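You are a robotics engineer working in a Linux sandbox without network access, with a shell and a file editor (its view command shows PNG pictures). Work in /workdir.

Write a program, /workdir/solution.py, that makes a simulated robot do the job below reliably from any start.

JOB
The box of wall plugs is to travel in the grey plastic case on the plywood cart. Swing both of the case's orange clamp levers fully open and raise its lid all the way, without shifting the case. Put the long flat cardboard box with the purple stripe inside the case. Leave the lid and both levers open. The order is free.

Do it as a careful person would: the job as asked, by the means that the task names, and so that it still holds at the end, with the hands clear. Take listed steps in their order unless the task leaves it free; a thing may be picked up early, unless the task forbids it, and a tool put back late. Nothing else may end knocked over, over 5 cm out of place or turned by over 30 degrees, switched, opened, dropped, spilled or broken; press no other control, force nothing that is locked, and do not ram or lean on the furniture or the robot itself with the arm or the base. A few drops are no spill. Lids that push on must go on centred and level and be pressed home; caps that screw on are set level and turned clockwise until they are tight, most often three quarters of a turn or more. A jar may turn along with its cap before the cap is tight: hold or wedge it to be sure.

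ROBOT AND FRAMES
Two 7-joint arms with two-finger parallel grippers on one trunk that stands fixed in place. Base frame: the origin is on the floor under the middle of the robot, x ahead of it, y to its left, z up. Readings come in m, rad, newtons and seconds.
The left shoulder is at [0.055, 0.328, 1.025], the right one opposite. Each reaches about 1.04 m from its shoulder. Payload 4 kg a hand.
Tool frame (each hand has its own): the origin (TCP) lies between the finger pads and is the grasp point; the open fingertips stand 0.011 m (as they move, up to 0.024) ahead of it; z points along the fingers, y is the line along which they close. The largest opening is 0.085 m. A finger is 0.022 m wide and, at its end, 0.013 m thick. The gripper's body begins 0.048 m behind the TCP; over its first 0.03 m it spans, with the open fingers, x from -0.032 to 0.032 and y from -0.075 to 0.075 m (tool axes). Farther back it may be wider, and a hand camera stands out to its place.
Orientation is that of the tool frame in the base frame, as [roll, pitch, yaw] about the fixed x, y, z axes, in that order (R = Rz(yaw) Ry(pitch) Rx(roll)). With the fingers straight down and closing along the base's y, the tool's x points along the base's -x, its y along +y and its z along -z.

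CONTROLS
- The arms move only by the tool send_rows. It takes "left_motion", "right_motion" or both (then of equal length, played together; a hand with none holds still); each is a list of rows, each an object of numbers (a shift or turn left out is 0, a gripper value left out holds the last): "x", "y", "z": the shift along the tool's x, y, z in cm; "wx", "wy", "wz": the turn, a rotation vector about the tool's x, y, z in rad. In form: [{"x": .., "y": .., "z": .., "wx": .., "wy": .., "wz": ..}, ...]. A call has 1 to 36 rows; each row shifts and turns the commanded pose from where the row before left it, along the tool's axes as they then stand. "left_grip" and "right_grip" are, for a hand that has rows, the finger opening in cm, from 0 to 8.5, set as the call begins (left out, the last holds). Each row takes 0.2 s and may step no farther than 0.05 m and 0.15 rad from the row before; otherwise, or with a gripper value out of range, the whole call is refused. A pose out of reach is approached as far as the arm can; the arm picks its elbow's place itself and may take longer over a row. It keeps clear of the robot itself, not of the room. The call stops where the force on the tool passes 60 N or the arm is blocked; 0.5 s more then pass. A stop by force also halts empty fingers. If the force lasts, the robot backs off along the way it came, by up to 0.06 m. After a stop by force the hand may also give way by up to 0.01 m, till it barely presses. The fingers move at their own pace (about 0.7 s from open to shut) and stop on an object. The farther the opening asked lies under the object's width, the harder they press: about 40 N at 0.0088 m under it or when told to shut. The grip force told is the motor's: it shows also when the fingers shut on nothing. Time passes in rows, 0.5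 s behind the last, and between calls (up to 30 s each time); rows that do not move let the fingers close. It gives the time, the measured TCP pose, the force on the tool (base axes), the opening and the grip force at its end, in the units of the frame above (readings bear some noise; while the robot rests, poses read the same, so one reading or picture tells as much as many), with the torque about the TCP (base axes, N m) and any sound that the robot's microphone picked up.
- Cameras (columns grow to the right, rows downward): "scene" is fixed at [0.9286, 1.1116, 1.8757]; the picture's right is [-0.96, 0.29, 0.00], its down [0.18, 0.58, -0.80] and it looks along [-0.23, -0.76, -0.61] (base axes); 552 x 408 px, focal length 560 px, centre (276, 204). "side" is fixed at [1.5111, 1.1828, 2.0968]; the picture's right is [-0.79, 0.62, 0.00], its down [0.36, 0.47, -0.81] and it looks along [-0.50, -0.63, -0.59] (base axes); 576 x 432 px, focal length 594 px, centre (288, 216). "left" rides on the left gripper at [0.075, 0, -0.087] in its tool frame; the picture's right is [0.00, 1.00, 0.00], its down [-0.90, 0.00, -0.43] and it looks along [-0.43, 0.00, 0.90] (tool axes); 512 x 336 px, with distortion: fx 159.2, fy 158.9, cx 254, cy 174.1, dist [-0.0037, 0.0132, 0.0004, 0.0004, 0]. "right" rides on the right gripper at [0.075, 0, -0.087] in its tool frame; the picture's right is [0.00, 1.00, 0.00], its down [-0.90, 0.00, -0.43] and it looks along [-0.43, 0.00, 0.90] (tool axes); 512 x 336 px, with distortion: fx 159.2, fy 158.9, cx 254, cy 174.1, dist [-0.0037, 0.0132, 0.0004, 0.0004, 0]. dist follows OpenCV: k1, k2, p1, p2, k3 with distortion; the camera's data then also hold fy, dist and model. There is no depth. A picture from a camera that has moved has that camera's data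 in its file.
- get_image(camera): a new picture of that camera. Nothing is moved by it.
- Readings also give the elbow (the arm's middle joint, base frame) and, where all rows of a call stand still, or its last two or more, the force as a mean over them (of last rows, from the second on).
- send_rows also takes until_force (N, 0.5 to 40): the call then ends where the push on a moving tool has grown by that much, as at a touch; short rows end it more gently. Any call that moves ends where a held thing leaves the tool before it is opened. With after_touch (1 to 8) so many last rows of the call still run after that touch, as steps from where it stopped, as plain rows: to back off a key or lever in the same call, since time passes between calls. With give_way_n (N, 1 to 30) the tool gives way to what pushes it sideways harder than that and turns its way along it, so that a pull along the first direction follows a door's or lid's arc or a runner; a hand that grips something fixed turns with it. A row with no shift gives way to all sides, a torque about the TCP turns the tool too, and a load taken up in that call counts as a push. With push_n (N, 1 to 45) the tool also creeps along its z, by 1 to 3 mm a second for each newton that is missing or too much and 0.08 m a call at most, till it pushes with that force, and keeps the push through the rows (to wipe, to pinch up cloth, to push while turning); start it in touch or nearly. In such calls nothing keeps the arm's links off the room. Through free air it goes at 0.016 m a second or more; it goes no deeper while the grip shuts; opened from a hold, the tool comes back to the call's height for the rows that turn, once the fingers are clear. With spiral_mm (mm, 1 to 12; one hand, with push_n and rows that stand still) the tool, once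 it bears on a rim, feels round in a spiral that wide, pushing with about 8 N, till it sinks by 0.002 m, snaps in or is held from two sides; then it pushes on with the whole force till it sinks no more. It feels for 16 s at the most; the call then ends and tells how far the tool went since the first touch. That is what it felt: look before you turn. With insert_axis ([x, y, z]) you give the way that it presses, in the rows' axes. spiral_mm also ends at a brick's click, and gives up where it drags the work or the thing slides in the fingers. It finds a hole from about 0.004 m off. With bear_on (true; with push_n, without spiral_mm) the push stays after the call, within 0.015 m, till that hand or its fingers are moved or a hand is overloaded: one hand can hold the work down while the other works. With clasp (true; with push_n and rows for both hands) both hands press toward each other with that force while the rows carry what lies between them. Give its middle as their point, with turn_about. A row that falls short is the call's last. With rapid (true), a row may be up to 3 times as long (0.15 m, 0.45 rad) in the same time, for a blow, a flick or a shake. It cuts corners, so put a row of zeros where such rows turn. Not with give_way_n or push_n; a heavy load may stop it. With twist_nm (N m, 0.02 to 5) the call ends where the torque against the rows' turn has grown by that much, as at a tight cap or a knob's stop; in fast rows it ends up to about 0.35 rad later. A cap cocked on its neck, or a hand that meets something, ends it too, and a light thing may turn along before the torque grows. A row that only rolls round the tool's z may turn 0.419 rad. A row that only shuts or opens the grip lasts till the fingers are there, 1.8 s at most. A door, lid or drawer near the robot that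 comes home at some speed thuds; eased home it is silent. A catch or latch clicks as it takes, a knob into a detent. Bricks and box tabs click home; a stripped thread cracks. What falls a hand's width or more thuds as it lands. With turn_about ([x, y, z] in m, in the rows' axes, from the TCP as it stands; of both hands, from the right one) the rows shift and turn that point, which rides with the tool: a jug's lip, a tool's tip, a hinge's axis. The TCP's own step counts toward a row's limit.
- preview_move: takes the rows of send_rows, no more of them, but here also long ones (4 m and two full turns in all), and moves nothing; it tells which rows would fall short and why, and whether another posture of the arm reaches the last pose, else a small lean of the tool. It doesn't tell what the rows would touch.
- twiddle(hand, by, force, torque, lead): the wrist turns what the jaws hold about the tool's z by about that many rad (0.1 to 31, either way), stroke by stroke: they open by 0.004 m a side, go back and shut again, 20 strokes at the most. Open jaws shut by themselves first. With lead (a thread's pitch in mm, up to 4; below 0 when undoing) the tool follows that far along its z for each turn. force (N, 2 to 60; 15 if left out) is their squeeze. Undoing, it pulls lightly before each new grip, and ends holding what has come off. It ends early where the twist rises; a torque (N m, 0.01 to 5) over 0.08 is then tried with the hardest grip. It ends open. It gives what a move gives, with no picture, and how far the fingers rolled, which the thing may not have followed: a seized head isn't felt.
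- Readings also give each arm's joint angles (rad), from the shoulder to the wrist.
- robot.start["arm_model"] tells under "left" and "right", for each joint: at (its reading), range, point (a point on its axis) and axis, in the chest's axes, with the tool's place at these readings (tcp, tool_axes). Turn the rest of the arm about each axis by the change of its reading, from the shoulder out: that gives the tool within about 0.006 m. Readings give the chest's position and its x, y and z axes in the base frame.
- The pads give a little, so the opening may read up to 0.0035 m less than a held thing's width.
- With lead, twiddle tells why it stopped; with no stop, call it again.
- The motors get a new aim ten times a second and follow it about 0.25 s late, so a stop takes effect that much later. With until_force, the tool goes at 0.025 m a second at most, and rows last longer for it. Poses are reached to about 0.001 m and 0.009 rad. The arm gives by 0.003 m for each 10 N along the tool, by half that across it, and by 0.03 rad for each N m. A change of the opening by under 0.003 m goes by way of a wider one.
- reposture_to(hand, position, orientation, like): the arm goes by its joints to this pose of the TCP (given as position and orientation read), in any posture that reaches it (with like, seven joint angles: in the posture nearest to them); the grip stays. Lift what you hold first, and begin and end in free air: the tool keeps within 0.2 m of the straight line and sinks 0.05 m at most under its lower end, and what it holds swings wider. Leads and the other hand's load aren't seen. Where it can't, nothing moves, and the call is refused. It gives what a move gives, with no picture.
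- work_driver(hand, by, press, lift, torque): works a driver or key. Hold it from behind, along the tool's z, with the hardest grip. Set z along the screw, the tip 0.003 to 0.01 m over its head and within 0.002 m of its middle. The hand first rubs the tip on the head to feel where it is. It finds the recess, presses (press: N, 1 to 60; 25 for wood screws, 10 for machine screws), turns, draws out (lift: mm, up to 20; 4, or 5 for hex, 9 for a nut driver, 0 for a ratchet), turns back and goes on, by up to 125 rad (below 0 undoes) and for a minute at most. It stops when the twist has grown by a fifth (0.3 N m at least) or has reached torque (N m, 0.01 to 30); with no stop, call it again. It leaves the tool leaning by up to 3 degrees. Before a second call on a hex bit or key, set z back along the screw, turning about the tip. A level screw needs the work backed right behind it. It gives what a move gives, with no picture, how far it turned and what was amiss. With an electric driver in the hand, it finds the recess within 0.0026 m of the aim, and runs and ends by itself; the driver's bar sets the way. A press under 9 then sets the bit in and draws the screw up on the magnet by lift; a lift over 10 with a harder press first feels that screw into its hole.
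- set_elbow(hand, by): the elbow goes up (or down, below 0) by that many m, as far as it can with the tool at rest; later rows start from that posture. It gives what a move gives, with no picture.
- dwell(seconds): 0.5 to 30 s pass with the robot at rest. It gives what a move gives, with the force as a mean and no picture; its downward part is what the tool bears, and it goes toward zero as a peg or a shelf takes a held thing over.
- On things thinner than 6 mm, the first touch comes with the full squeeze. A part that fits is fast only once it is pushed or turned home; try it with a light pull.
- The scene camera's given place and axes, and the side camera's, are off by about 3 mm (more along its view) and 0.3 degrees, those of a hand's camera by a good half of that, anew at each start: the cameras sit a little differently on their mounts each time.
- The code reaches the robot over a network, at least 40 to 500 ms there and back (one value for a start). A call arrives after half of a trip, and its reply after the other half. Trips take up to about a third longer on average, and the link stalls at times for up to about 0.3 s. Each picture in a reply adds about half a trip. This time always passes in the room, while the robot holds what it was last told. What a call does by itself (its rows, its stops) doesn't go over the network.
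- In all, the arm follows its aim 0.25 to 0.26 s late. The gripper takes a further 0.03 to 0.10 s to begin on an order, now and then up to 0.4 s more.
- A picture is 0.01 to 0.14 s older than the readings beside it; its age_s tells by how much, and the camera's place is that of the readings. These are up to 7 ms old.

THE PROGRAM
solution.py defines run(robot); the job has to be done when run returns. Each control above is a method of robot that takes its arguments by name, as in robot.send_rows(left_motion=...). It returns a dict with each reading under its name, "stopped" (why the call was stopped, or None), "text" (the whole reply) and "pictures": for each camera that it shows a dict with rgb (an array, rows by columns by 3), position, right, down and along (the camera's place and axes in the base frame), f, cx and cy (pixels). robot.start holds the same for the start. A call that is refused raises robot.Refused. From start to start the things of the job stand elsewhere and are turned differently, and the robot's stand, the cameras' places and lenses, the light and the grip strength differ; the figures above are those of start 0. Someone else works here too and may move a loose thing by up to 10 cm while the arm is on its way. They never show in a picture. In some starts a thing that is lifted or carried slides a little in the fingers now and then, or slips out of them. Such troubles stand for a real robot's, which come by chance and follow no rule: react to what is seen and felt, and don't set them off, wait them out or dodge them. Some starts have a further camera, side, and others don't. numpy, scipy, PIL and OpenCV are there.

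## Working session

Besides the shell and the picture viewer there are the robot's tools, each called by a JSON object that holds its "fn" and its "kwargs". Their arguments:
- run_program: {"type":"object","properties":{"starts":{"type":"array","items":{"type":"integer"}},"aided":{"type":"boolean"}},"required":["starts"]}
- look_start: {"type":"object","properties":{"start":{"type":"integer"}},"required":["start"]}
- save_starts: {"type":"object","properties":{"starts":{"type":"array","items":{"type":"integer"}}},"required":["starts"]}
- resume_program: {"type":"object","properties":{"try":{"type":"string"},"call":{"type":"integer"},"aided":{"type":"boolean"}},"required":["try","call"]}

Start 0 reads:
t: 0.0
left_position: [0.3734, 0.3354, 1.1297]
left_orientation: [-3.141, 0.0, -3.141]
left_force: [-0.8, -0.4, 1.0]
left_torque: [-0.01, 0.0, 0.0]
left_finger_gap: 0.0851
left_grasp_force: 0.0
left_joint angles: [-1.869, -0.281, -1.428, 1.567, -0.279, 1.614, -2.707]
left_elbow: [0.086, 0.2084, 1.4271]
right_position: [0.3735, -0.3352, 1.1292]
right_orientation: [-3.141, 0.0, 3.141]
right_force: [-0.5, 0.0, 0.1]
right_torque: [-0.01, -0.02, -0.05]
right_finger_gap: 0.0854
right_grasp_force: 0.0
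right_joint angles: [1.391, 0.365, 1.937, 1.621, -0.34, 1.651, -2.601]
right_elbow: [0.1026, -0.1798, 1.4182]
chest position: [0.0001, -0.0001, 1.0249]
chest axes: [[1.0, 0.0, 0.0], [0.0, 1.0, 0.0], [0.0, 0.0, 1.0]]
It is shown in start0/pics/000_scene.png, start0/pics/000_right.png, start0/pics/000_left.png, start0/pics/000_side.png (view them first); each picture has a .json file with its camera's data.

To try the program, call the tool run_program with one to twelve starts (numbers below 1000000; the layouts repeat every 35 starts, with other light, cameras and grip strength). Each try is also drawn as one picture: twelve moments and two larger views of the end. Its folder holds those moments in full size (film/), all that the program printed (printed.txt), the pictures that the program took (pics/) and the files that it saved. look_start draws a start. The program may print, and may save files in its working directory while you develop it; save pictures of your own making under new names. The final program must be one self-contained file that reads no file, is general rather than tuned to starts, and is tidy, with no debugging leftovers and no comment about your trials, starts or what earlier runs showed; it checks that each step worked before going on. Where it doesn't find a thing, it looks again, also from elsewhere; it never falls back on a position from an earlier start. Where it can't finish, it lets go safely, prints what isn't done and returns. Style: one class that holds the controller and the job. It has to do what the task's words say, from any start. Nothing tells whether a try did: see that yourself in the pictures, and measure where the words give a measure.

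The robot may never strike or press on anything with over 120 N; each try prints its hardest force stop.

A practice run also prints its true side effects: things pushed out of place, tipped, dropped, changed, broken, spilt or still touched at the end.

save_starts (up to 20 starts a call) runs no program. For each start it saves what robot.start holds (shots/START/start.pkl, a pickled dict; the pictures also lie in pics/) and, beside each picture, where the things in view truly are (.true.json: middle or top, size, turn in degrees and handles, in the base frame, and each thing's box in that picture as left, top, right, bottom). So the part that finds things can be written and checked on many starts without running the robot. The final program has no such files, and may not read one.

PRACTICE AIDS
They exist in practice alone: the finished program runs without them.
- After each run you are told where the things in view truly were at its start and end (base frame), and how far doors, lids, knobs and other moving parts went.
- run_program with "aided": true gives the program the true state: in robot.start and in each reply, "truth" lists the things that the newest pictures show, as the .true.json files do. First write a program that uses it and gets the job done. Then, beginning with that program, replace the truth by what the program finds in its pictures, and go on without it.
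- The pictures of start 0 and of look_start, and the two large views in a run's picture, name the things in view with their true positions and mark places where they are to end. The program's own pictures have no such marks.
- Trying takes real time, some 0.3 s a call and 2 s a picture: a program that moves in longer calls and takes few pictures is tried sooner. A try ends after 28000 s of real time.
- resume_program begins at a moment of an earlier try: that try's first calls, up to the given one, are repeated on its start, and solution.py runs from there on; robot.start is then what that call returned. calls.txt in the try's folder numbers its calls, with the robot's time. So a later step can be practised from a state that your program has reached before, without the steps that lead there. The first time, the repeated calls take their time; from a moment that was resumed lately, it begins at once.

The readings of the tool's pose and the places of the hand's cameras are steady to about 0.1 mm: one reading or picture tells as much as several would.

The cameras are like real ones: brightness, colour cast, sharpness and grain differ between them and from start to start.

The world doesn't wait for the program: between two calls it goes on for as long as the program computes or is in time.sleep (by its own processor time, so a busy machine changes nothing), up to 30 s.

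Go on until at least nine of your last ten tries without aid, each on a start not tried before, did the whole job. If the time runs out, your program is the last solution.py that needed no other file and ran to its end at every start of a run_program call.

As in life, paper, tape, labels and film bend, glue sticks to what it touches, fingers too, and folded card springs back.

```bash
cd /workdir; ls -laR . | head -50; for f in start0/pics/*.json; do echo $f; cat $f; echo; done; nproc; free -g; python3 -V
```

```text
.:
total 16
drwxr-xr-x  4 agent agent 4096 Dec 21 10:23 .
drwxr-xr-x 22 root  root  4096 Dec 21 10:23 ..
drwxr-xr-x  2 agent agent 4096 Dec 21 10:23 pics
drwxr-xr-x  3 agent agent 4096 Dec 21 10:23 start0

./pics:
total 8
drwxr-xr-x 2 agent agent 4096 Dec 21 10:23 .
drwxr-xr-x 4 agent agent 4096 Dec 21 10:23 ..

./start0:
total 12
drwxr-xr-x 3 agent agent 4096 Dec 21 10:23 .
drwxr-xr-x 4 agent agent 4096 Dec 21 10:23 ..
drwxr-xr-x 2 agent agent 4096 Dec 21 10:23 pics

./start0/pics:
total 1212
drwxr-xr-x 2 agent agent   4096 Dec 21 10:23 .
drwxr-xr-x 3 agent agent   4096 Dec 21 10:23 ..
-rw-r--r-- 1 agent agent    274 Jan  1  1970 000_left.json
-rw-r--r-- 1 agent agent 226934 Jan  1  1970 000_left.png
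-rw-r--r-- 1 agent agent    272 Jan  1  1970 000_right.json
-rw-r--r-- 1 agent agent 217948 Jan  1  1970 000_right.png
-rw-r--r-- 1 agent agent    198 Jan  1  1970 000_scene.json
-rw-r--r-- 1 agent agent 372964 Jan  1  1970 000_scene.png
-rw-r--r-- 1 agent agent    197 Jan  1  1970 000_side.json
-rw-r--r-- 1 agent agent 387833 Jan  1  1970 000_side.png
start0/pics/000_left.json
{"position": [0.2988, 0.3355, 1.2168], "right": [-0.0001, 1.0, -0.0012], "down": [0.9026, 0.0007, 0.4304], "along": [0.4304, -0.001, -0.9026], "f": 159.2, "cx": 254.0, "cy": 174.1, "fy": 158.9, "dist": [-0.0037, 0.0132, 0.0004, 0.0004, 0], "model": "radial", "age_s": 0.055}
start0/pics/000_right.json
{"position": [0.2976, -0.3352, 1.2176], "right": [-0.0009, 1.0, -0.0006], "down": [0.9028, 0.0011, 0.43], "along": [0.43, -0.0002, -0.9028], "f": 159.2, "cx": 254.0, "cy": 174.1, "fy": 158.9, "dist": [-0.0037, 0.0132, 0.0004, 0.0004, 0], "model": "radial", "age_s": 0.041}
start0/pics/000_scene.json
{"position": [0.9286, 1.1116, 1.8757], "right": [-0.9573, 0.2892, 0.0], "down": [0.1753, 0.5805, -0.7952], "along": [-0.2299, -0.7612, -0.6064], "f": 560.3, "cx": 276.0, "cy": 204.0, "age_s": 0.066}
start0/pics/000_side.json
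{"position": [1.5111, 1.1828, 2.0968], "right": [-0.7875, 0.6163, 0.0], "down": [0.365, 0.4663, -0.8058], "along": [-0.4966, -0.6346, -0.5922], "f": 593.5, "cx": 288.0, "cy": 216.0, "age_s": 0.065}
2
               total        used        free      shared  buff/cache   available
Mem:               3           0           3           0           0           3
Swap:              0           0           0
Python 3.13.15
```

View /workdir/start0/pics/000_scene.png

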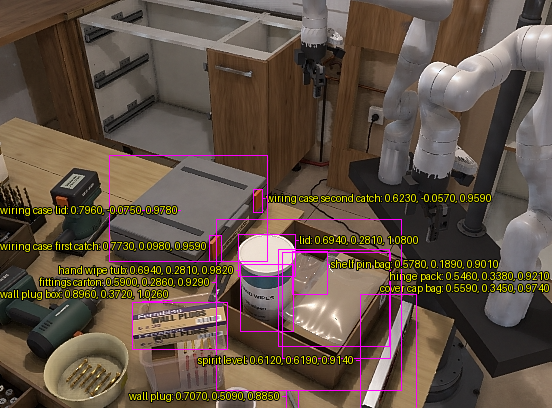

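View /workdir/start0/pics/000_side.png

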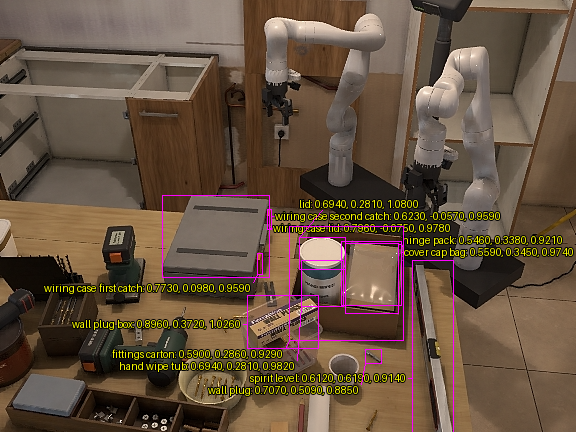

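View /workdir/start0/pics/000_left.png

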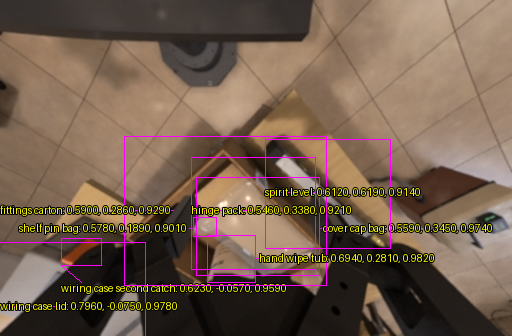

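View /workdir/start0/pics/000_right.png

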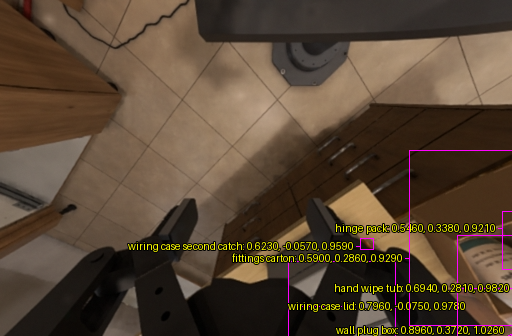

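{"fn": "save_starts", "kwargs": {"starts": [0,1,2,3,4,5,6,7,8,9,10,11,12,13,14,15,16,17,18,19]}}

```text
shots/0: start.pkl, pics/000_scene.true.json, pics/000_right.true.json, pics/000_left.true.json, pics/000_side.true.json
shots/1: start.pkl, pics/000_scene.true.json, pics/000_right.true.json, pics/000_left.true.json, pics/000_side.true.json
shots/2: start.pkl, pics/000_scene.true.json, pics/000_right.true.json, pics/000_left.true.json, pics/000_side.true.json
shots/3: start.pkl, pics/000_scene.true.json, pics/000_right.true.json, pics/000_left.true.json, pics/000_side.true.json
shots/4: start.pkl, pics/000_scene.true.json, pics/000_right.true.json, pics/000_left.true.json, pics/000_side.true.json
shots/5: start.pkl, pics/000_scene.true.json, pics/000_right.true.json, pics/000_left.true.json, pics/000_side.true.json
shots/6: start.pkl, pics/000_scene.true.json, pics/000_right.true.json, pics/000_left.true.json, pics/000_side.true.json
shots/7: start.pkl, pics/000_scene.true.json, pics/000_right.true.json, pics/000_left.true.json, pics/000_side.true.json
shots/8: start.pkl, pics/000_scene.true.json, pics/000_right.true.json, pics/000_left.true.json, pics/000_side.true.json
shots/9: start.pkl, pics/000_scene.true.json, pics/000_right.true.json, pics/000_left.true.json, pics/000_side.true.json
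shots/10: start.pkl, pics/000_scene.true.json, pics/000_right.true.json, pics/000_left.true.json, pics/000_side.true.json
shots/11: start.pkl, pics/000_scene.true.json, pics/000_right.true.json, pics/000_left.true.json, pics/000_side.true.json
shots/12: start.pkl, pics/000_scene.true.json, pics/000_right.true.json, pics/000_left.true.json, pics/000_side.true.json
shots/13: start.pkl, pics/000_scene.true.json, pics/000_right.true.json, pics/000_left.true.json, pics/000_side.true.json
shots/14: start.pkl, pics/000_scene.true.json, pics/000_right.true.json, pics/000_left.true.json, pics/000_side.true.json
shots/15: start.pkl, pics/000_scene.true.json, pics/000_right.true.json, pics/000_left.true.json, pics/000_side.true.json
shots/16: start.pkl, pics/000_scene.true.json, pics/000_right.true.json, pics/000_left.true.json, pics/000_side.true.json
shots/17: start.pkl, pics/000_scene.true.json, pics/000_right.true.json, pics/000_left.true.json, pics/000_side.true.json
shots/18: start.pkl, pics/000_scene.true.json, pics/000_right.true.json, pics/000_left.true.json, pics/000_side.true.json
shots/19: start.pkl, pics/000_scene.true.json, pics/000_right.true.json, pics/000_left.true.json, pics/000_side.true.json
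```

{"fn": "save_starts", "kwargs": {"starts": [20,21,22,23,24,25,26,27,28,29,30,31,32,33,34]}}

```text
shots/20: start.pkl, pics/000_scene.true.json, pics/000_right.true.json, pics/000_left.true.json, pics/000_side.true.json
shots/21: start.pkl, pics/000_scene.true.json, pics/000_right.true.json, pics/000_left.true.json, pics/000_side.true.json
shots/22: start.pkl, pics/000_scene.true.json, pics/000_right.true.json, pics/000_left.true.json, pics/000_side.true.json
shots/23: start.pkl, pics/000_scene.true.json, pics/000_right.true.json, pics/000_left.true.json, pics/000_side.true.json
shots/24: start.pkl, pics/000_scene.true.json, pics/000_right.true.json, pics/000_left.true.json, pics/000_side.true.json
shots/25: start.pkl, pics/000_scene.true.json, pics/000_right.true.json, pics/000_left.true.json, pics/000_side.true.json
shots/26: start.pkl, pics/000_scene.true.json, pics/000_right.true.json, pics/000_left.true.json, pics/000_side.true.json
shots/27: start.pkl, pics/000_scene.true.json, pics/000_right.true.json, pics/000_left.true.json, pics/000_side.true.json
shots/28: start.pkl, pics/000_scene.true.json, pics/000_right.true.json, pics/000_left.true.json, pics/000_side.true.json
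shots/29: start.pkl, pics/000_scene.true.json, pics/000_right.true.json, pics/000_left.true.json, pics/000_side.true.json
shots/30: start.pkl, pics/000_scene.true.json, pics/000_right.true.json, pics/000_left.true.json, pics/000_side.true.json
shots/31: start.pkl, pics/000_scene.true.json, pics/000_right.true.json, pics/000_left.true.json, pics/000_side.true.json
shots/32: start.pkl, pics/000_scene.true.json, pics/000_right.true.json, pics/000_left.true.json, pics/000_side.true.json
shots/33: start.pkl, pics/000_scene.true.json, pics/000_right.true.json, pics/000_left.true.json, pics/000_side.true.json
shots/34: start.pkl, pics/000_scene.true.json, pics/000_right.true.json, pics/000_left.true.json, pics/000_side.true.json
```

```bash
cd /workdir; ls -R shots/0; cat shots/0/pics/000_scene.true.json; echo; python3 -c "
import pickle, pprint
s=pickle.load(open('shots/0/start.pkl','rb'))
for k,v in s.items():
    if k=='pictures':
        for c,p in v.items():
            print(c,{a:(b if a!='rgb' else b.shape) for a,b in p.items()})
    else:
        print(k); pprint.pprint(v,width=200)
"
```

```text
shots/0:
pics
start.pkl

shots/0/pics:
000_left.json
000_left.png
000_left.true.json
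000_right.json
000_right.png
000_right.true.json
000_scene.json
000_scene.png
000_scene.true.json
000_side.json
000_side.png
000_side.true.json
{"time_s": 0.0, "things": [{"name": "wiring case first catch", "centre": [0.773, 0.098, 0.959], "handles": [[0.772, 0.099, 0.979]], "moves": "turns", "axis": [-0.69, -0.72, 0.0], "pivot": [0.773, 0.098, 0.935], "now": 0.0, "shut_open": [0.0, 80.0], "box": [209, 235, 221, 261]}, {"name": "wiring case second catch", "centre": [0.623, -0.057, 0.959], "handles": [[0.622, -0.057, 0.979]], "moves": "turns", "axis": [-0.69, -0.72, 0.0], "pivot": [0.623, -0.057, 0.935], "now": 0.0, "shut_open": [0.0, 80.0], "box": [253, 189, 262, 212]}, {"name": "wiring case lid", "centre": [0.796, -0.075, 0.978], "handles": [[0.696, 0.022, 0.981]], "moves": "turns", "axis": [0.69, 0.72, 0.0], "pivot": [0.893, -0.168, 0.977], "now": -0.0, "shut_open": [0.0, 105.0], "box": [109, 155, 267, 261]}, {"name": "wall plug box", "centre": [0.896, 0.372, 1.026], "size": [0.175, 0.05, 0.042], "yaw": 175.0, "tilt": 0, "foot_top_z": [1.005, 1.047], "box": [132, 302, 227, 349]}, {"name": "cover cap bag", "centre": [0.559, 0.345, 0.974], "corners": [[0.696, 0.367, 0.99], [0.602, 0.478, 0.983], [0.419, 0.321, 0.976], [0.516, 0.214, 0.991]], "top_z": 0.994, "box": [278, 249, 389, 346]}, {"name": "hinge pack", "centre": [0.546, 0.338, 0.921], "size": [0.27, 0.13, 0.075], "yaw": -139.0, "tilt": 0, "foot_top_z": [0.884, 0.959], "box": [282, 252, 390, 358]}, {"name": "fittings carton", "centre": [0.59, 0.286, 0.929], "size": [0.33, 0.29, 0.098], "yaw": -139.0, "tilt": 0, "foot_top_z": [0.88, 0.978], "box": [216, 219, 401, 390]}, {"name": "lid", "centre": [0.694, 0.281, 1.08], "size": [0.122, 0.122, 0.01], "yaw": -135.0, "tilt": 0, "foot_top_z": [1.075, 1.085], "box": [238, 234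, 295, 276]}, {"name": "shelf pin bag", "centre": [0.578, 0.189, 0.901], "corners": [[0.652, 0.186, 0.885], [0.585, 0.261, 0.911], [0.502, 0.187, 0.914], [0.573, 0.112, 0.911]], "top_z": 0.915, "box": [292, 251, 327, 294]}, {"name": "hand wipe tub", "centre": [0.694, 0.281, 0.982], "size": [0.114, 0.114, 0.197], "yaw": -135.0, "tilt": 0, "foot_top_z": [0.884, 1.081], "box": [240, 264, 293, 331]}, {"name": "spirit level", "centre": [0.612, 0.619, 0.914], "size": [0.68, 0.028, 0.068], "yaw": -132.0, "tilt": 0, "foot_top_z": [0.88, 0.948], "box": [360, 294, 416, 408]}, {"name": "wall plug", "centre": [0.707, 0.509, 0.885], "size": [0.05, 0.011, 0.01], "yaw": -85.0, "tilt": 0, "foot_top_z": [0.88, 0.89], "box": [286, 390, 298, 408]}]}
stopped
None
text
('t: 0.0\n'
 'left_position: [0.3734, 0.3354, 1.1297]\n'
 'left_orientation: [-3.141, 0.0, -3.141]\n'
 'left_force: [-0.8, -0.4, 1.0]\n'
 'left_torque: [-0.01, 0.0, 0.0]\n'
 'left_finger_gap: 0.0851\n'
 'left_grasp_force: 0.0\n'
 'left_joint angles: [-1.869, -0.281, -1.428, 1.567, -0.279, 1.614, -2.707]\n'
 'left_elbow: [0.086, 0.2084, 1.4271]\n'
 'right_position: [0.3735, -0.3352, 1.1292]\n'
 'right_orientation: [-3.141, 0.0, 3.141]\n'
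 'right_force: [-0.5, 0.0, 0.1]\n'
 'right_torque: [-0.01, -0.02, -0.05]\n'
 'right_finger_gap: 0.0854\n'
 'right_grasp_force: 0.0\n'
 'right_joint angles: [1.391, 0.365, 1.937, 1.621, -0.34, 1.651, -2.601]\n'
 'right_elbow: [0.1026, -0.1798, 1.4182]\n'
 'chest position: [0.0001, -0.0001, 1.0249]\n'
 'chest axes: [[1.0, 0.0, 0.0], [0.0, 1.0, 0.0], [0.0, 0.0, 1.0]]')
t
0.0
left_position
[0.3734, 0.3354, 1.1297]
left_orientation
[-3.141, 0.0, -3.141]
left_force
[-0.8, -0.4, 1.0]
left_torque
[-0.01, 0.0, 0.0]
left_finger_gap
0.0851
left_grasp_force
0.0
left_joint angles
[-1.869, -0.281, -1.428, 1.567, -0.279, 1.614, -2.707]
left_elbow
[0.086, 0.2084, 1.4271]
right_position
[0.3735, -0.3352, 1.1292]
right_orientation
[-3.141, 0.0, 3.141]
right_force
[-0.5, 0.0, 0.1]
right_torque
[-0.01, -0.02, -0.05]
right_finger_gap
0.0854
right_grasp_force
0.0
right_joint angles
[1.391, 0.365, 1.937, 1.621, -0.34, 1.651, -2.601]
right_elbow
[0.1026, -0.1798, 1.4182]
chest position
[0.0001, -0.0001, 1.0249]
chest axes
[[1.0, 0.0, 0.0], [0.0, 1.0, 0.0], [0.0, 0.0, 1.0]]
scene {'position': array([0.9286, 1.1116, 1.8757]), 'right': array([-0.9573,  0.2892,  0.    ]), 'down': array([ 0.1753,  0.5805, -0.7952]), 'along': array([-0.2299, -0.7612, -0.6064]), 'f': 560.3, 'cx': 276.0, 'cy': 204.0, 'age_s': 0.066, 'rgb': (408, 552, 3)}
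right {'position': array([ 0.2976, -0.3352,  1.2176]), 'right': array([-9.e-04,  1.e+00, -6.e-04]), 'down': array([0.9028, 0.0011, 0.43  ]), 'along': array([ 4.300e-01, -2.000e-04, -9.028e-01]), 'f': 159.2, 'cx': 254.0, 'cy': 174.1, 'fy': 158.9, 'dist': array([-0.0037,  0.0132,  0.0004,  0.0004,  0.    ]), 'model': 'radial', 'age_s': 0.041, 'rgb': (336, 512, 3)}
left {'position': array([0.2988, 0.3355, 1.2168]), 'right': array([-1.0e-04,  1.0e+00, -1.2e-03]), 'down': array([9.026e-01, 7.000e-04, 4.304e-01]), 'along': array([ 0.4304, -0.001 , -0.9026]), 'f': 159.2, 'cx': 254.0, 'cy': 174.1, 'fy': 158.9, 'dist': array([-0.0037,  0.0132,  0.0004,  0.0004,  0.    ]), 'model': 'radial', 'age_s': 0.055, 'rgb': (336, 512, 3)}
side {'position': array([1.5111, 1.1828, 2.0968]), 'right': array([-0.7875,  0.6163,  0.    ]), 'down': array([ 0.365 ,  0.4663, -0.8058]), 'along': array([-0.4966, -0.6346, -0.5922]), 'f': 593.5, 'cx': 288.0, 'cy': 216.0, 'age_s': 0.065, 'rgb': (432, 576, 3)}
arm_model
{'left': {'at': [-1.86837, -0.28117, -1.42838, 1.56696, -0.27873, 1.61391, -2.7077],
          'axis': [[0.0, 0.0, -1.0], [-0.956, -0.2933, 0.0], [0.0814, -0.2653, 0.9607], [-0.4146, 0.8676, 0.2747], [0.9067, 0.4196, 0.0431], [-0.42, 0.9075, -0.0002], [0.0001, -0.0002, -1.0]],
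          'point': [[0.06, 0.33, -0.1284], [0.0549, 0.3284, 0.0], [0.0659, 0.2707, 0.2021], [0.0857, 0.2094, 0.4025], [0.2773, 0.2913, 0.4097], [0.3734, 0.3356, 0.4143], [0.3735, 0.3354, 0.2468]],
          'range': [[-3.05433, 3.05433], [-2.19911, 2.19911], [-3.05433, 3.05433], [0.03491, 2.53073], [-3.05433, 3.05433], [-2.04204, 2.04204], [-3.05433, 3.05433]],
          'slides': [False, False, False, False, False, False, False],
          'tcp': [0.3735, 0.3354, 0.1048],
          'tool_axes': [[-1.0, 0.0005, -0.0001], [0.0005, 1.0, -0.0002], [0.0001, -0.0002, -1.0]]},
 'right': {'at': [1.39085, 0.3646, 1.93679, 1.62211, -0.34069, 1.65073, -2.60037],
           'axis': [[0.0, 0.0, 1.0], [-0.9839, 0.179, 0.0], [-0.0638, -0.3508, -0.9343], [0.5083, 0.7942, -0.3329], [-0.8544, 0.5134, -0.0796], [0.5151, 0.8572, 0.0001], [0.0002, -0.0002, 1.0]],
           'point': [[0.06, -0.33, -0.1284], [0.0653, -0.331, 0.0], [0.085, -0.2583, 0.1966], [0.1017, -0.1794, 0.391], [0.283, -0.2814, 0.4055], [0.3736, -0.3356, 0.4139], [0.3736, -0.3354, 0.2464]],
           'range': [[-3.05433, 3.05433], [-2.19911, 2.19911], [-3.05433, 3.05433], [0.03491, 2.53073], [-3.05433, 3.05433], [-2.04204, 2.04204], [-3.05433, 3.05433]],
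           'slides': [False, False, False, False, False, False, False],
           'tcp': [0.3736, -0.3354, 0.1044],
           'tool_axes': [[-1.0, -0.0001, 0.0002], [-0.0001, 1.0, 0.0002], [-0.0002, 0.0002, -1.0]]}}
```

```bash
cd /workdir; mkdir -p dev view; cat > dev/summ.py <<'E'
import pickle, json, glob, numpy as np
for i in range(35):
    s=pickle.load(open(f'shots/{i}/start.pkl','rb'))
    T={}
    for f in glob.glob(f'shots/{i}/pics/*.true.json'):
        for t in json.load(open(f))['things']: T[t['name']]=t
    a=T.get('wiring case first catch');b=T.get('wiring case second catch');l=T.get('wiring case lid');w=T.get('wall plug box')
    ax=np.array(l['axis']); n=np.array([-ax[1],ax[0]])
    print(i,list(s['pictures']),'lidc',l['centre'],'front dir %.0f'%np.degrees(np.arctan2(n[1],n[0])),'c1',a and a['pivot'],'c2',b and b['pivot'],'| box',w and (w['centre'],w['size'],w['yaw'],w['tilt']), 'cam',s['pictures']['scene']['position'], s['left_position'], s['chest position'])
E
python3 dev/summ.py
```

```text
0 ['scene', 'right', 'left', 'side'] lidc [0.796, -0.075, 0.978] front dir 136 c1 [0.773, 0.098, 0.935] c2 [0.623, -0.057, 0.935] | box ([0.896, 0.372, 1.026], [0.175, 0.05, 0.042], 175.0, 0) cam [0.9286 1.1116 1.8757] [0.3734, 0.3354, 1.1297] [0.0001, -0.0001, 1.0249]
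1 ['scene', 'right', 'left', 'side'] lidc [0.675, -0.089, 0.978] front dir -125 c1 [0.508, -0.14, 0.935] c2 [0.685, -0.263, 0.935] | box ([0.86, 0.407, 1.026], [0.175, 0.05, 0.042], 175.0, 0) cam [ 0.7964 -0.647   1.7299] [0.3736, 0.3353, 1.1293] [0.0001, -0.0001, 1.0246]
2 ['scene', 'right', 'left', 'side'] lidc [0.752, -0.067, 0.978] front dir -41 c1 [0.783, -0.239, 0.935] c2 [0.926, -0.076, 0.935] | box ([0.896, 0.443, 1.026], [0.175, 0.05, 0.042], 175.0, 0) cam [ 0.8879 -0.5057  1.9006] [0.3737, 0.3353, 1.1293] [0.0001, 0.0002, 1.0248]
3 ['scene', 'right', 'left', 'side'] lidc [0.699, -0.109, 0.978] front dir -135 c1 [0.526, -0.13, 0.935] c2 [0.679, -0.283, 0.935] | box ([0.896, 0.372, 1.026], [0.175, 0.05, 0.042], 175.0, 0) cam [ 0.3569 -0.3998  1.9249] [0.3738, 0.3352, 1.1293] [0.0, -0.0, 1.0247]
4 ['scene', 'right', 'left', 'side'] lidc [0.726, -0.054, 0.978] front dir -138 c1 [0.551, -0.065, 0.935] c2 [0.696, -0.226, 0.935] | box ([0.896, 0.443, 1.026], [0.175, 0.05, 0.042], 175.0, 0) cam [ 0.4106 -0.524   1.8711] [0.3737, 0.3351, 1.129] [0.0001, -0.0001, 1.0248]
5 ['scene', 'right', 'left', 'side'] lidc [0.726, -0.162, 0.978] front dir 43 c1 [0.9, -0.149, 0.935] c2 [0.754, 0.01, 0.935] | box ([0.896, 0.372, 1.026], [0.175, 0.05, 0.042], 175.0, 0) cam [1.1373 0.5966 1.8035] [0.3739, 0.3353, 1.1294] [-0.0002, -0.0002, 1.0249]
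6 ['scene', 'right', 'left', 'side'] lidc [0.85, -0.057, 0.978] front dir 142 c1 [0.81, 0.113, 0.935] c2 [0.675, -0.056, 0.935] | box ([0.931, 0.407, 1.026], [0.175, 0.05, 0.042], 175.0, 0) cam [1.1156 0.698  1.757 ] [0.3739, 0.3355, 1.1293] [0.0002, 0.0002, 1.0249]
7 ['scene', 'right', 'left', 'side'] lidc [0.745, -0.148, 0.978] front dir -144 c1 [0.571, -0.142, 0.935] c2 [0.699, -0.317, 0.935] | box ([0.931, 0.337, 1.026], [0.175, 0.05, 0.042], 175.0, 0) cam [ 1.0588 -0.4734  1.8814] [0.3737, 0.3354, 1.1293] [0.0002, -0.0, 1.0247]
8 ['scene', 'right', 'left', 'side'] lidc [0.765, -0.136, 0.978] front dir -41 c1 [0.796, -0.307, 0.935] c2 [0.939, -0.145, 0.935] | box ([0.896, 0.372, 1.026], [0.175, 0.05, 0.042], 175.0, 0) cam [ 1.4702 -0.1113  1.619 ] [0.3739, 0.3352, 1.1294] [-0.0001, 0.0001, 1.0246]
9 ['scene', 'right', 'left', 'side'] lidc [0.716, -0.098, 0.978] front dir 43 c1 [0.89, -0.082, 0.935] c2 [0.741, 0.074, 0.935] | box ([0.896, 0.372, 1.026], [0.175, 0.05, 0.042], 175.0, 0) cam [1.2996 0.7924 2.0046] [0.3735, 0.3354, 1.1293] [0.0001, -0.0001, 1.0249]
10 ['scene', 'right', 'left', 'side'] lidc [0.791, -0.145, 0.978] front dir 135 c1 [0.772, 0.028, 0.935] c2 [0.618, -0.124, 0.935] | box ([0.896, 0.372, 1.026], [0.175, 0.05, 0.042], 175.0, 0) cam [1.2215 0.6556 1.6321] [0.3736, 0.3351, 1.1294] [-0.0001, 0.0001, 1.0248]
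11 ['scene', 'right', 'left', 'side'] lidc [0.852, -0.043, 0.978] front dir 138 c1 [0.822, 0.129, 0.935] c2 [0.678, -0.032, 0.935] | box ([0.931, 0.407, 1.026], [0.175, 0.05, 0.042], 175.0, 0) cam [1.2484 1.0904 1.7819] [0.3738, 0.3352, 1.1293] [-0.0001, -0.0, 1.0247]
12 ['scene', 'right', 'left', 'side'] lidc [0.731, -0.068, 0.978] front dir -45 c1 [0.752, -0.241, 0.935] c2 [0.904, -0.088, 0.935] | box ([0.86, 0.407, 1.026], [0.175, 0.05, 0.042], 175.0, 0) cam [ 1.4368 -0.5011  1.9584] [0.3735, 0.3355, 1.1292] [0.0001, 0.0, 1.0247]
13 ['scene', 'right', 'left', 'side'] lidc [0.732, -0.087, 0.978] front dir -51 c1 [0.734, -0.261, 0.935] c2 [0.902, -0.126, 0.935] | box ([0.86, 0.407, 1.026], [0.175, 0.05, 0.042], 175.0, 0) cam [ 1.1475 -0.1915  1.9242] [0.3737, 0.3353, 1.1295] [0.0, -0.0001, 1.0249]
14 ['scene', 'right', 'left', 'side'] lidc [0.685, -0.129, 0.978] front dir -139 c1 [0.511, -0.136, 0.935] c2 [0.651, -0.3, 0.935] | box ([0.896, 0.372, 1.026], [0.175, 0.05, 0.042], 175.0, 0) cam [ 0.6329 -0.6379  1.7962] [0.3739, 0.3351, 1.1292] [0.0001, 0.0, 1.025]
15 ['scene', 'right', 'left', 'side'] lidc [0.726, -0.065, 0.978] front dir -135 c1 [0.552, -0.086, 0.935] c2 [0.705, -0.238, 0.935] | box ([0.896, 0.443, 1.026], [0.175, 0.05, 0.042], 175.0, 0) cam [ 0.199  -0.3231  1.9208] [0.3739, 0.3353, 1.1294] [-0.0, -0.0001, 1.0247]
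16 ['scene', 'right', 'left', 'side'] lidc [0.742, -0.179, 0.978] front dir 49 c1 [0.913, -0.148, 0.935] c2 [0.751, -0.005, 0.935] | box ([0.931, 0.337, 1.026], [0.175, 0.05, 0.042], 175.0, 0) cam [ 1.4878 -0.0529  2.1932] [0.3734, 0.335, 1.1291] [-0.0002, -0.0, 1.0247]
17 ['scene', 'right', 'left', 'side'] lidc [0.759, -0.119, 0.978] front dir -47 c1 [0.774, -0.293, 0.935] c2 [0.932, -0.145, 0.935] | box ([0.896, 0.372, 1.026], [0.175, 0.05, 0.042], 175.0, 0) cam [ 1.0807 -0.3179  1.9142] [0.3736, 0.3353, 1.1294] [-0.0001, 0.0001, 1.0248]
18 ['scene', 'right', 'left', 'side'] lidc [0.775, -0.208, 0.978] front dir -133 c1 [0.603, -0.236, 0.935] c2 [0.762, -0.382, 0.935] | box ([0.896, 0.372, 1.026], [0.175, 0.05, 0.042], 175.0, 0) cam [ 0.9896 -0.7445  1.6841] [0.3736, 0.3354, 1.1291] [0.0001, -0.0002, 1.0246]
19 ['scene', 'right', 'left', 'side'] lidc [0.721, -0.15, 0.978] front dir -135 c1 [0.548, -0.171, 0.935] c2 [0.701, -0.323, 0.935] | box ([0.896, 0.372, 1.026], [0.175, 0.05, 0.042], 175.0, 0) cam [0.1557 0.8096 2.1487] [0.3737, 0.3354, 1.1294] [-0.0001, -0.0001, 1.0247]
20 ['scene', 'right', 'left', 'side'] lidc [0.779, -0.18, 0.978] front dir 139 c1 [0.747, -0.009, 0.935] c2 [0.604, -0.171, 0.935] | box ([0.931, 0.337, 1.026], [0.175, 0.05, 0.042], 175.0, 0) cam [0.7037 0.8751 1.671 ] [0.3738, 0.3352, 1.1294] [0.0, 0.0002, 1.0249]
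21 ['scene', 'right', 'left', 'side'] lidc [0.788, -0.143, 0.978] front dir -135 c1 [0.614, -0.162, 0.935] c2 [0.765, -0.316, 0.935] | box ([0.931, 0.337, 1.026], [0.175, 0.05, 0.042], 175.0, 0) cam [ 0.7531 -1.0186  1.904 ] [0.3736, 0.3352, 1.1294] [-0.0001, 0.0002, 1.0249]
22 ['scene', 'right', 'left', 'side'] lidc [0.792, -0.013, 0.978] front dir -43 c1 [0.819, -0.185, 0.935] c2 [0.966, -0.027, 0.935] | box ([0.86, 0.407, 1.026], [0.175, 0.05, 0.042], 175.0, 0) cam [ 0.7674 -0.7134  1.6767] [0.3737, 0.335, 1.1291] [-0.0, 0.0, 1.0248]
23 ['scene', 'right', 'left', 'side'] lidc [0.86, -0.24, 0.978] front dir -134 c1 [0.687, -0.264, 0.935] c2 [0.843, -0.414, 0.935] | box ([0.931, 0.407, 1.026], [0.175, 0.05, 0.042], 175.0, 0) cam [ 0.5312 -0.7234  2.2857] [0.3736, 0.3353, 1.1293] [-0.0001, 0.0001, 1.0247]
24 ['scene', 'right', 'left', 'side'] lidc [0.784, -0.042, 0.978] front dir 134 c1 [0.766, 0.132, 0.935] c2 [0.611, -0.019, 0.935] | box ([0.86, 0.407, 1.026], [0.175, 0.05, 0.042], 175.0, 0) cam [0.7552 0.8968 1.6415] [0.3734, 0.3352, 1.1289] [-0.0001, -0.0001, 1.0246]
25 ['scene', 'right', 'left', 'side'] lidc [0.794, -0.124, 0.978] front dir -44 c1 [0.817, -0.297, 0.935] c2 [0.968, -0.142, 0.935] | box ([0.896, 0.372, 1.026], [0.175, 0.05, 0.042], 175.0, 0) cam [1.4684 0.5235 2.062 ] [0.3735, 0.3355, 1.1291] [0.0001, 0.0, 1.0249]
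26 ['scene', 'right', 'left', 'side'] lidc [0.785, -0.102, 0.978] front dir -49 c1 [0.791, -0.276, 0.935] c2 [0.956, -0.137, 0.935] | box ([0.896, 0.372, 1.026], [0.175, 0.05, 0.042], 175.0, 0) cam [ 0.8611 -0.6997  1.6421] [0.3735, 0.3352, 1.1292] [0.0001, 0.0, 1.0249]
27 ['scene', 'right', 'left', 'side'] lidc [0.777, -0.217, 0.978] front dir 41 c1 [0.951, -0.208, 0.935] c2 [0.808, -0.046, 0.935] | box ([0.896, 0.372, 1.026], [0.175, 0.05, 0.042], 175.0, 0) cam [1.6477 0.2599 2.1369] [0.3735, 0.3356, 1.1293] [0.0001, -0.0001, 1.0248]
28 ['scene', 'right', 'left', 'side'] lidc [0.79, -0.128, 0.978] front dir -49 c1 [0.799, -0.302, 0.935] c2 [0.961, -0.16, 0.935] | box ([0.896, 0.372, 1.026], [0.175, 0.05, 0.042], 175.0, 0) cam [ 1.0413 -0.5892  1.7541] [0.3738, 0.3354, 1.1292] [0.0001, -0.0, 1.0248]
29 ['scene', 'right', 'left', 'side'] lidc [0.733, -0.184, 0.978] front dir -135 c1 [0.559, -0.204, 0.935] c2 [0.711, -0.357, 0.935] | box ([0.896, 0.372, 1.026], [0.175, 0.05, 0.042], 175.0, 0) cam [ 0.7408 -0.5352  1.9362] [0.3736, 0.3353, 1.1293] [-0.0, 0.0001, 1.0249]
30 ['scene', 'right', 'left', 'side'] lidc [0.699, -0.154, 0.978] front dir 47 c1 [0.872, -0.128, 0.935] c2 [0.715, 0.02, 0.935] | box ([0.896, 0.372, 1.026], [0.175, 0.05, 0.042], 175.0, 0) cam [1.1542 0.5576 1.8137] [0.3738, 0.3353, 1.1294] [-0.0001, -0.0001, 1.0249]
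31 ['scene', 'right', 'left', 'side'] lidc [0.848, -0.211, 0.978] front dir -136 c1 [0.674, -0.228, 0.935] c2 [0.824, -0.384, 0.935] | box ([0.931, 0.407, 1.026], [0.175, 0.05, 0.042], 175.0, 0) cam [0.3021 0.754  2.2656] [0.3735, 0.3352, 1.1293] [-0.0, -0.0, 1.025]
32 ['scene', 'right', 'left', 'side'] lidc [0.786, -0.153, 0.978] front dir 38 c1 [0.961, -0.154, 0.935] c2 [0.828, 0.016, 0.935] | box ([0.931, 0.407, 1.026], [0.175, 0.05, 0.042], 175.0, 0) cam [0.759  0.8492 1.7456] [0.3736, 0.3351, 1.1292] [0.0001, 0.0001, 1.0248]
33 ['scene', 'right', 'left', 'side'] lidc [0.799, -0.102, 0.978] front dir 128 c1 [0.799, 0.073, 0.935] c2 [0.629, -0.061, 0.935] | box ([0.896, 0.372, 1.026], [0.175, 0.05, 0.042], 175.0, 0) cam [0.7316 0.6673 1.8865] [0.3737, 0.3353, 1.1294] [0.0, -0.0, 1.0247]
34 ['scene', 'right', 'left', 'side'] lidc [0.797, -0.11, 0.978] front dir 142 c1 [0.757, 0.06, 0.935] c2 [0.622, -0.109, 0.935] | box ([0.896, 0.372, 1.026], [0.175, 0.05, 0.042], 175.0, 0) cam [0.7855 0.8503 1.6703] [0.3736, 0.3351, 1.1291] [-0.0, 0.0, 1.0249]
```

```bash
cd /workdir; cat > dev/mont.py <<'E'
import pickle, sys, numpy as np, cv2
cam=sys.argv[1]; ids=[int(a) for a in sys.argv[3:]]
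ims=[]
for i in ids:
    s=pickle.load(open(f'shots/{i}/start.pkl','rb'))
    if cam not in s['pictures']: continue
    im=s['pictures'][cam]['rgb'][:,:,::-1].copy()
    im=cv2.resize(im,(552,408)) if cam in('scene','side') else im
    cv2.putText(im,str(i),(5,20),0,0.7,(0,255,255),2)
    ims.append(im)
while len(ims)%3: ims.append(ims[0]*0)
cv2.imwrite(sys.argv[2],np.vstack([np.hstack(ims[k:k+3]) for k in range(0,len(ims),3)]))
E
python3 dev/mont.py scene view/m1.png 0 1 2 3 4 5 6 7 8; python3 dev/mont.py scene view/m2.png 9 10 11 12 13 14 15 16 17
```

```text
(no output)
```

View /workdir/view/m1.png

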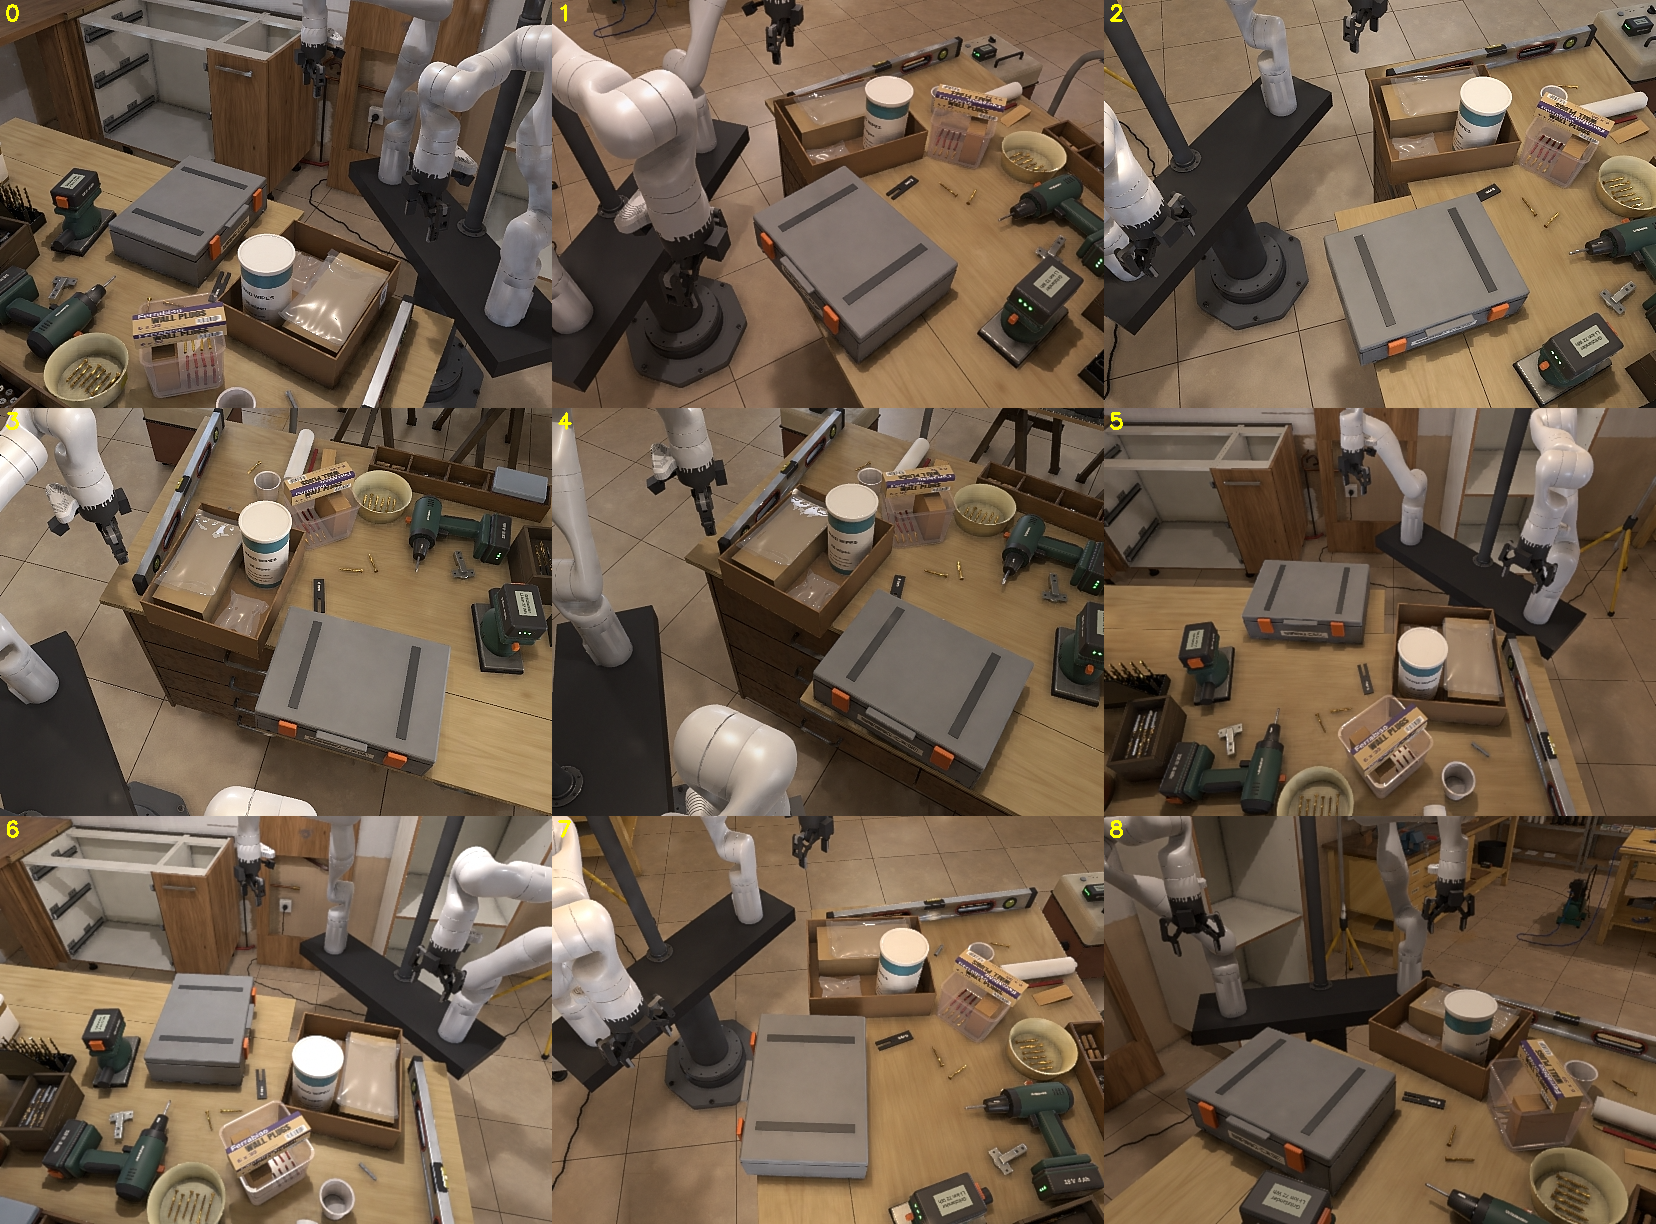

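View /workdir/view/m2.png

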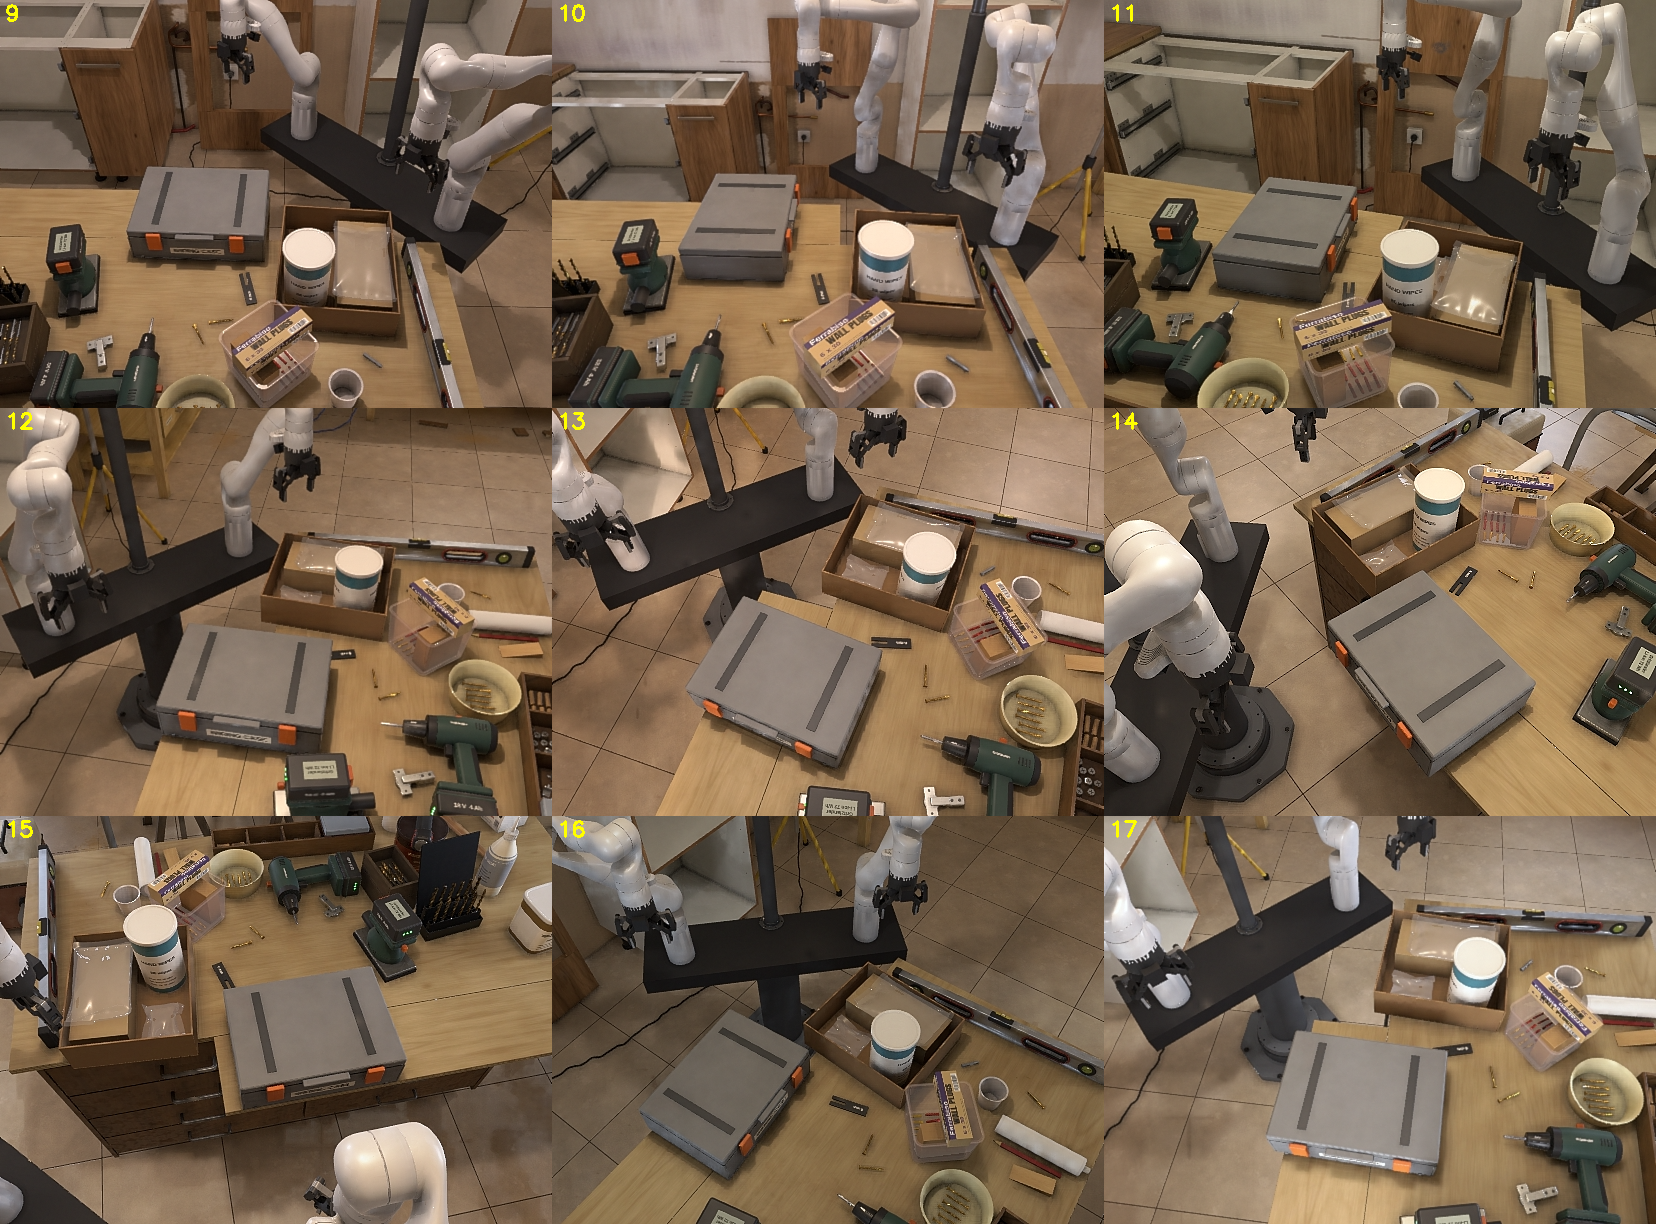

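```bash
cd /workdir; python3 - <<'E'
import pickle, cv2, numpy as np
def crop(i,cam,box,s=4):
    im=pickle.load(open(f'shots/{i}/start.pkl','rb'))['pictures'][cam]['rgb'][:,:,::-1]
    c=im[box[1]:box[3],box[0]:box[2]]
    return cv2.resize(c,(800,600),interpolation=cv2.INTER_CUBIC)
a=crop(3,'scene',(230,190,470,370)); b=crop(8,'scene',(70,200,310,380)); c=crop(2,'scene',(200,190,440,370)); d=crop(1,'scene',(180,170,420,350))
cv2.imwrite('view/z.png',np.vstack([np.hstack([a,b]),np.hstack([c,d])]))
E
```

```text
(no output)
```

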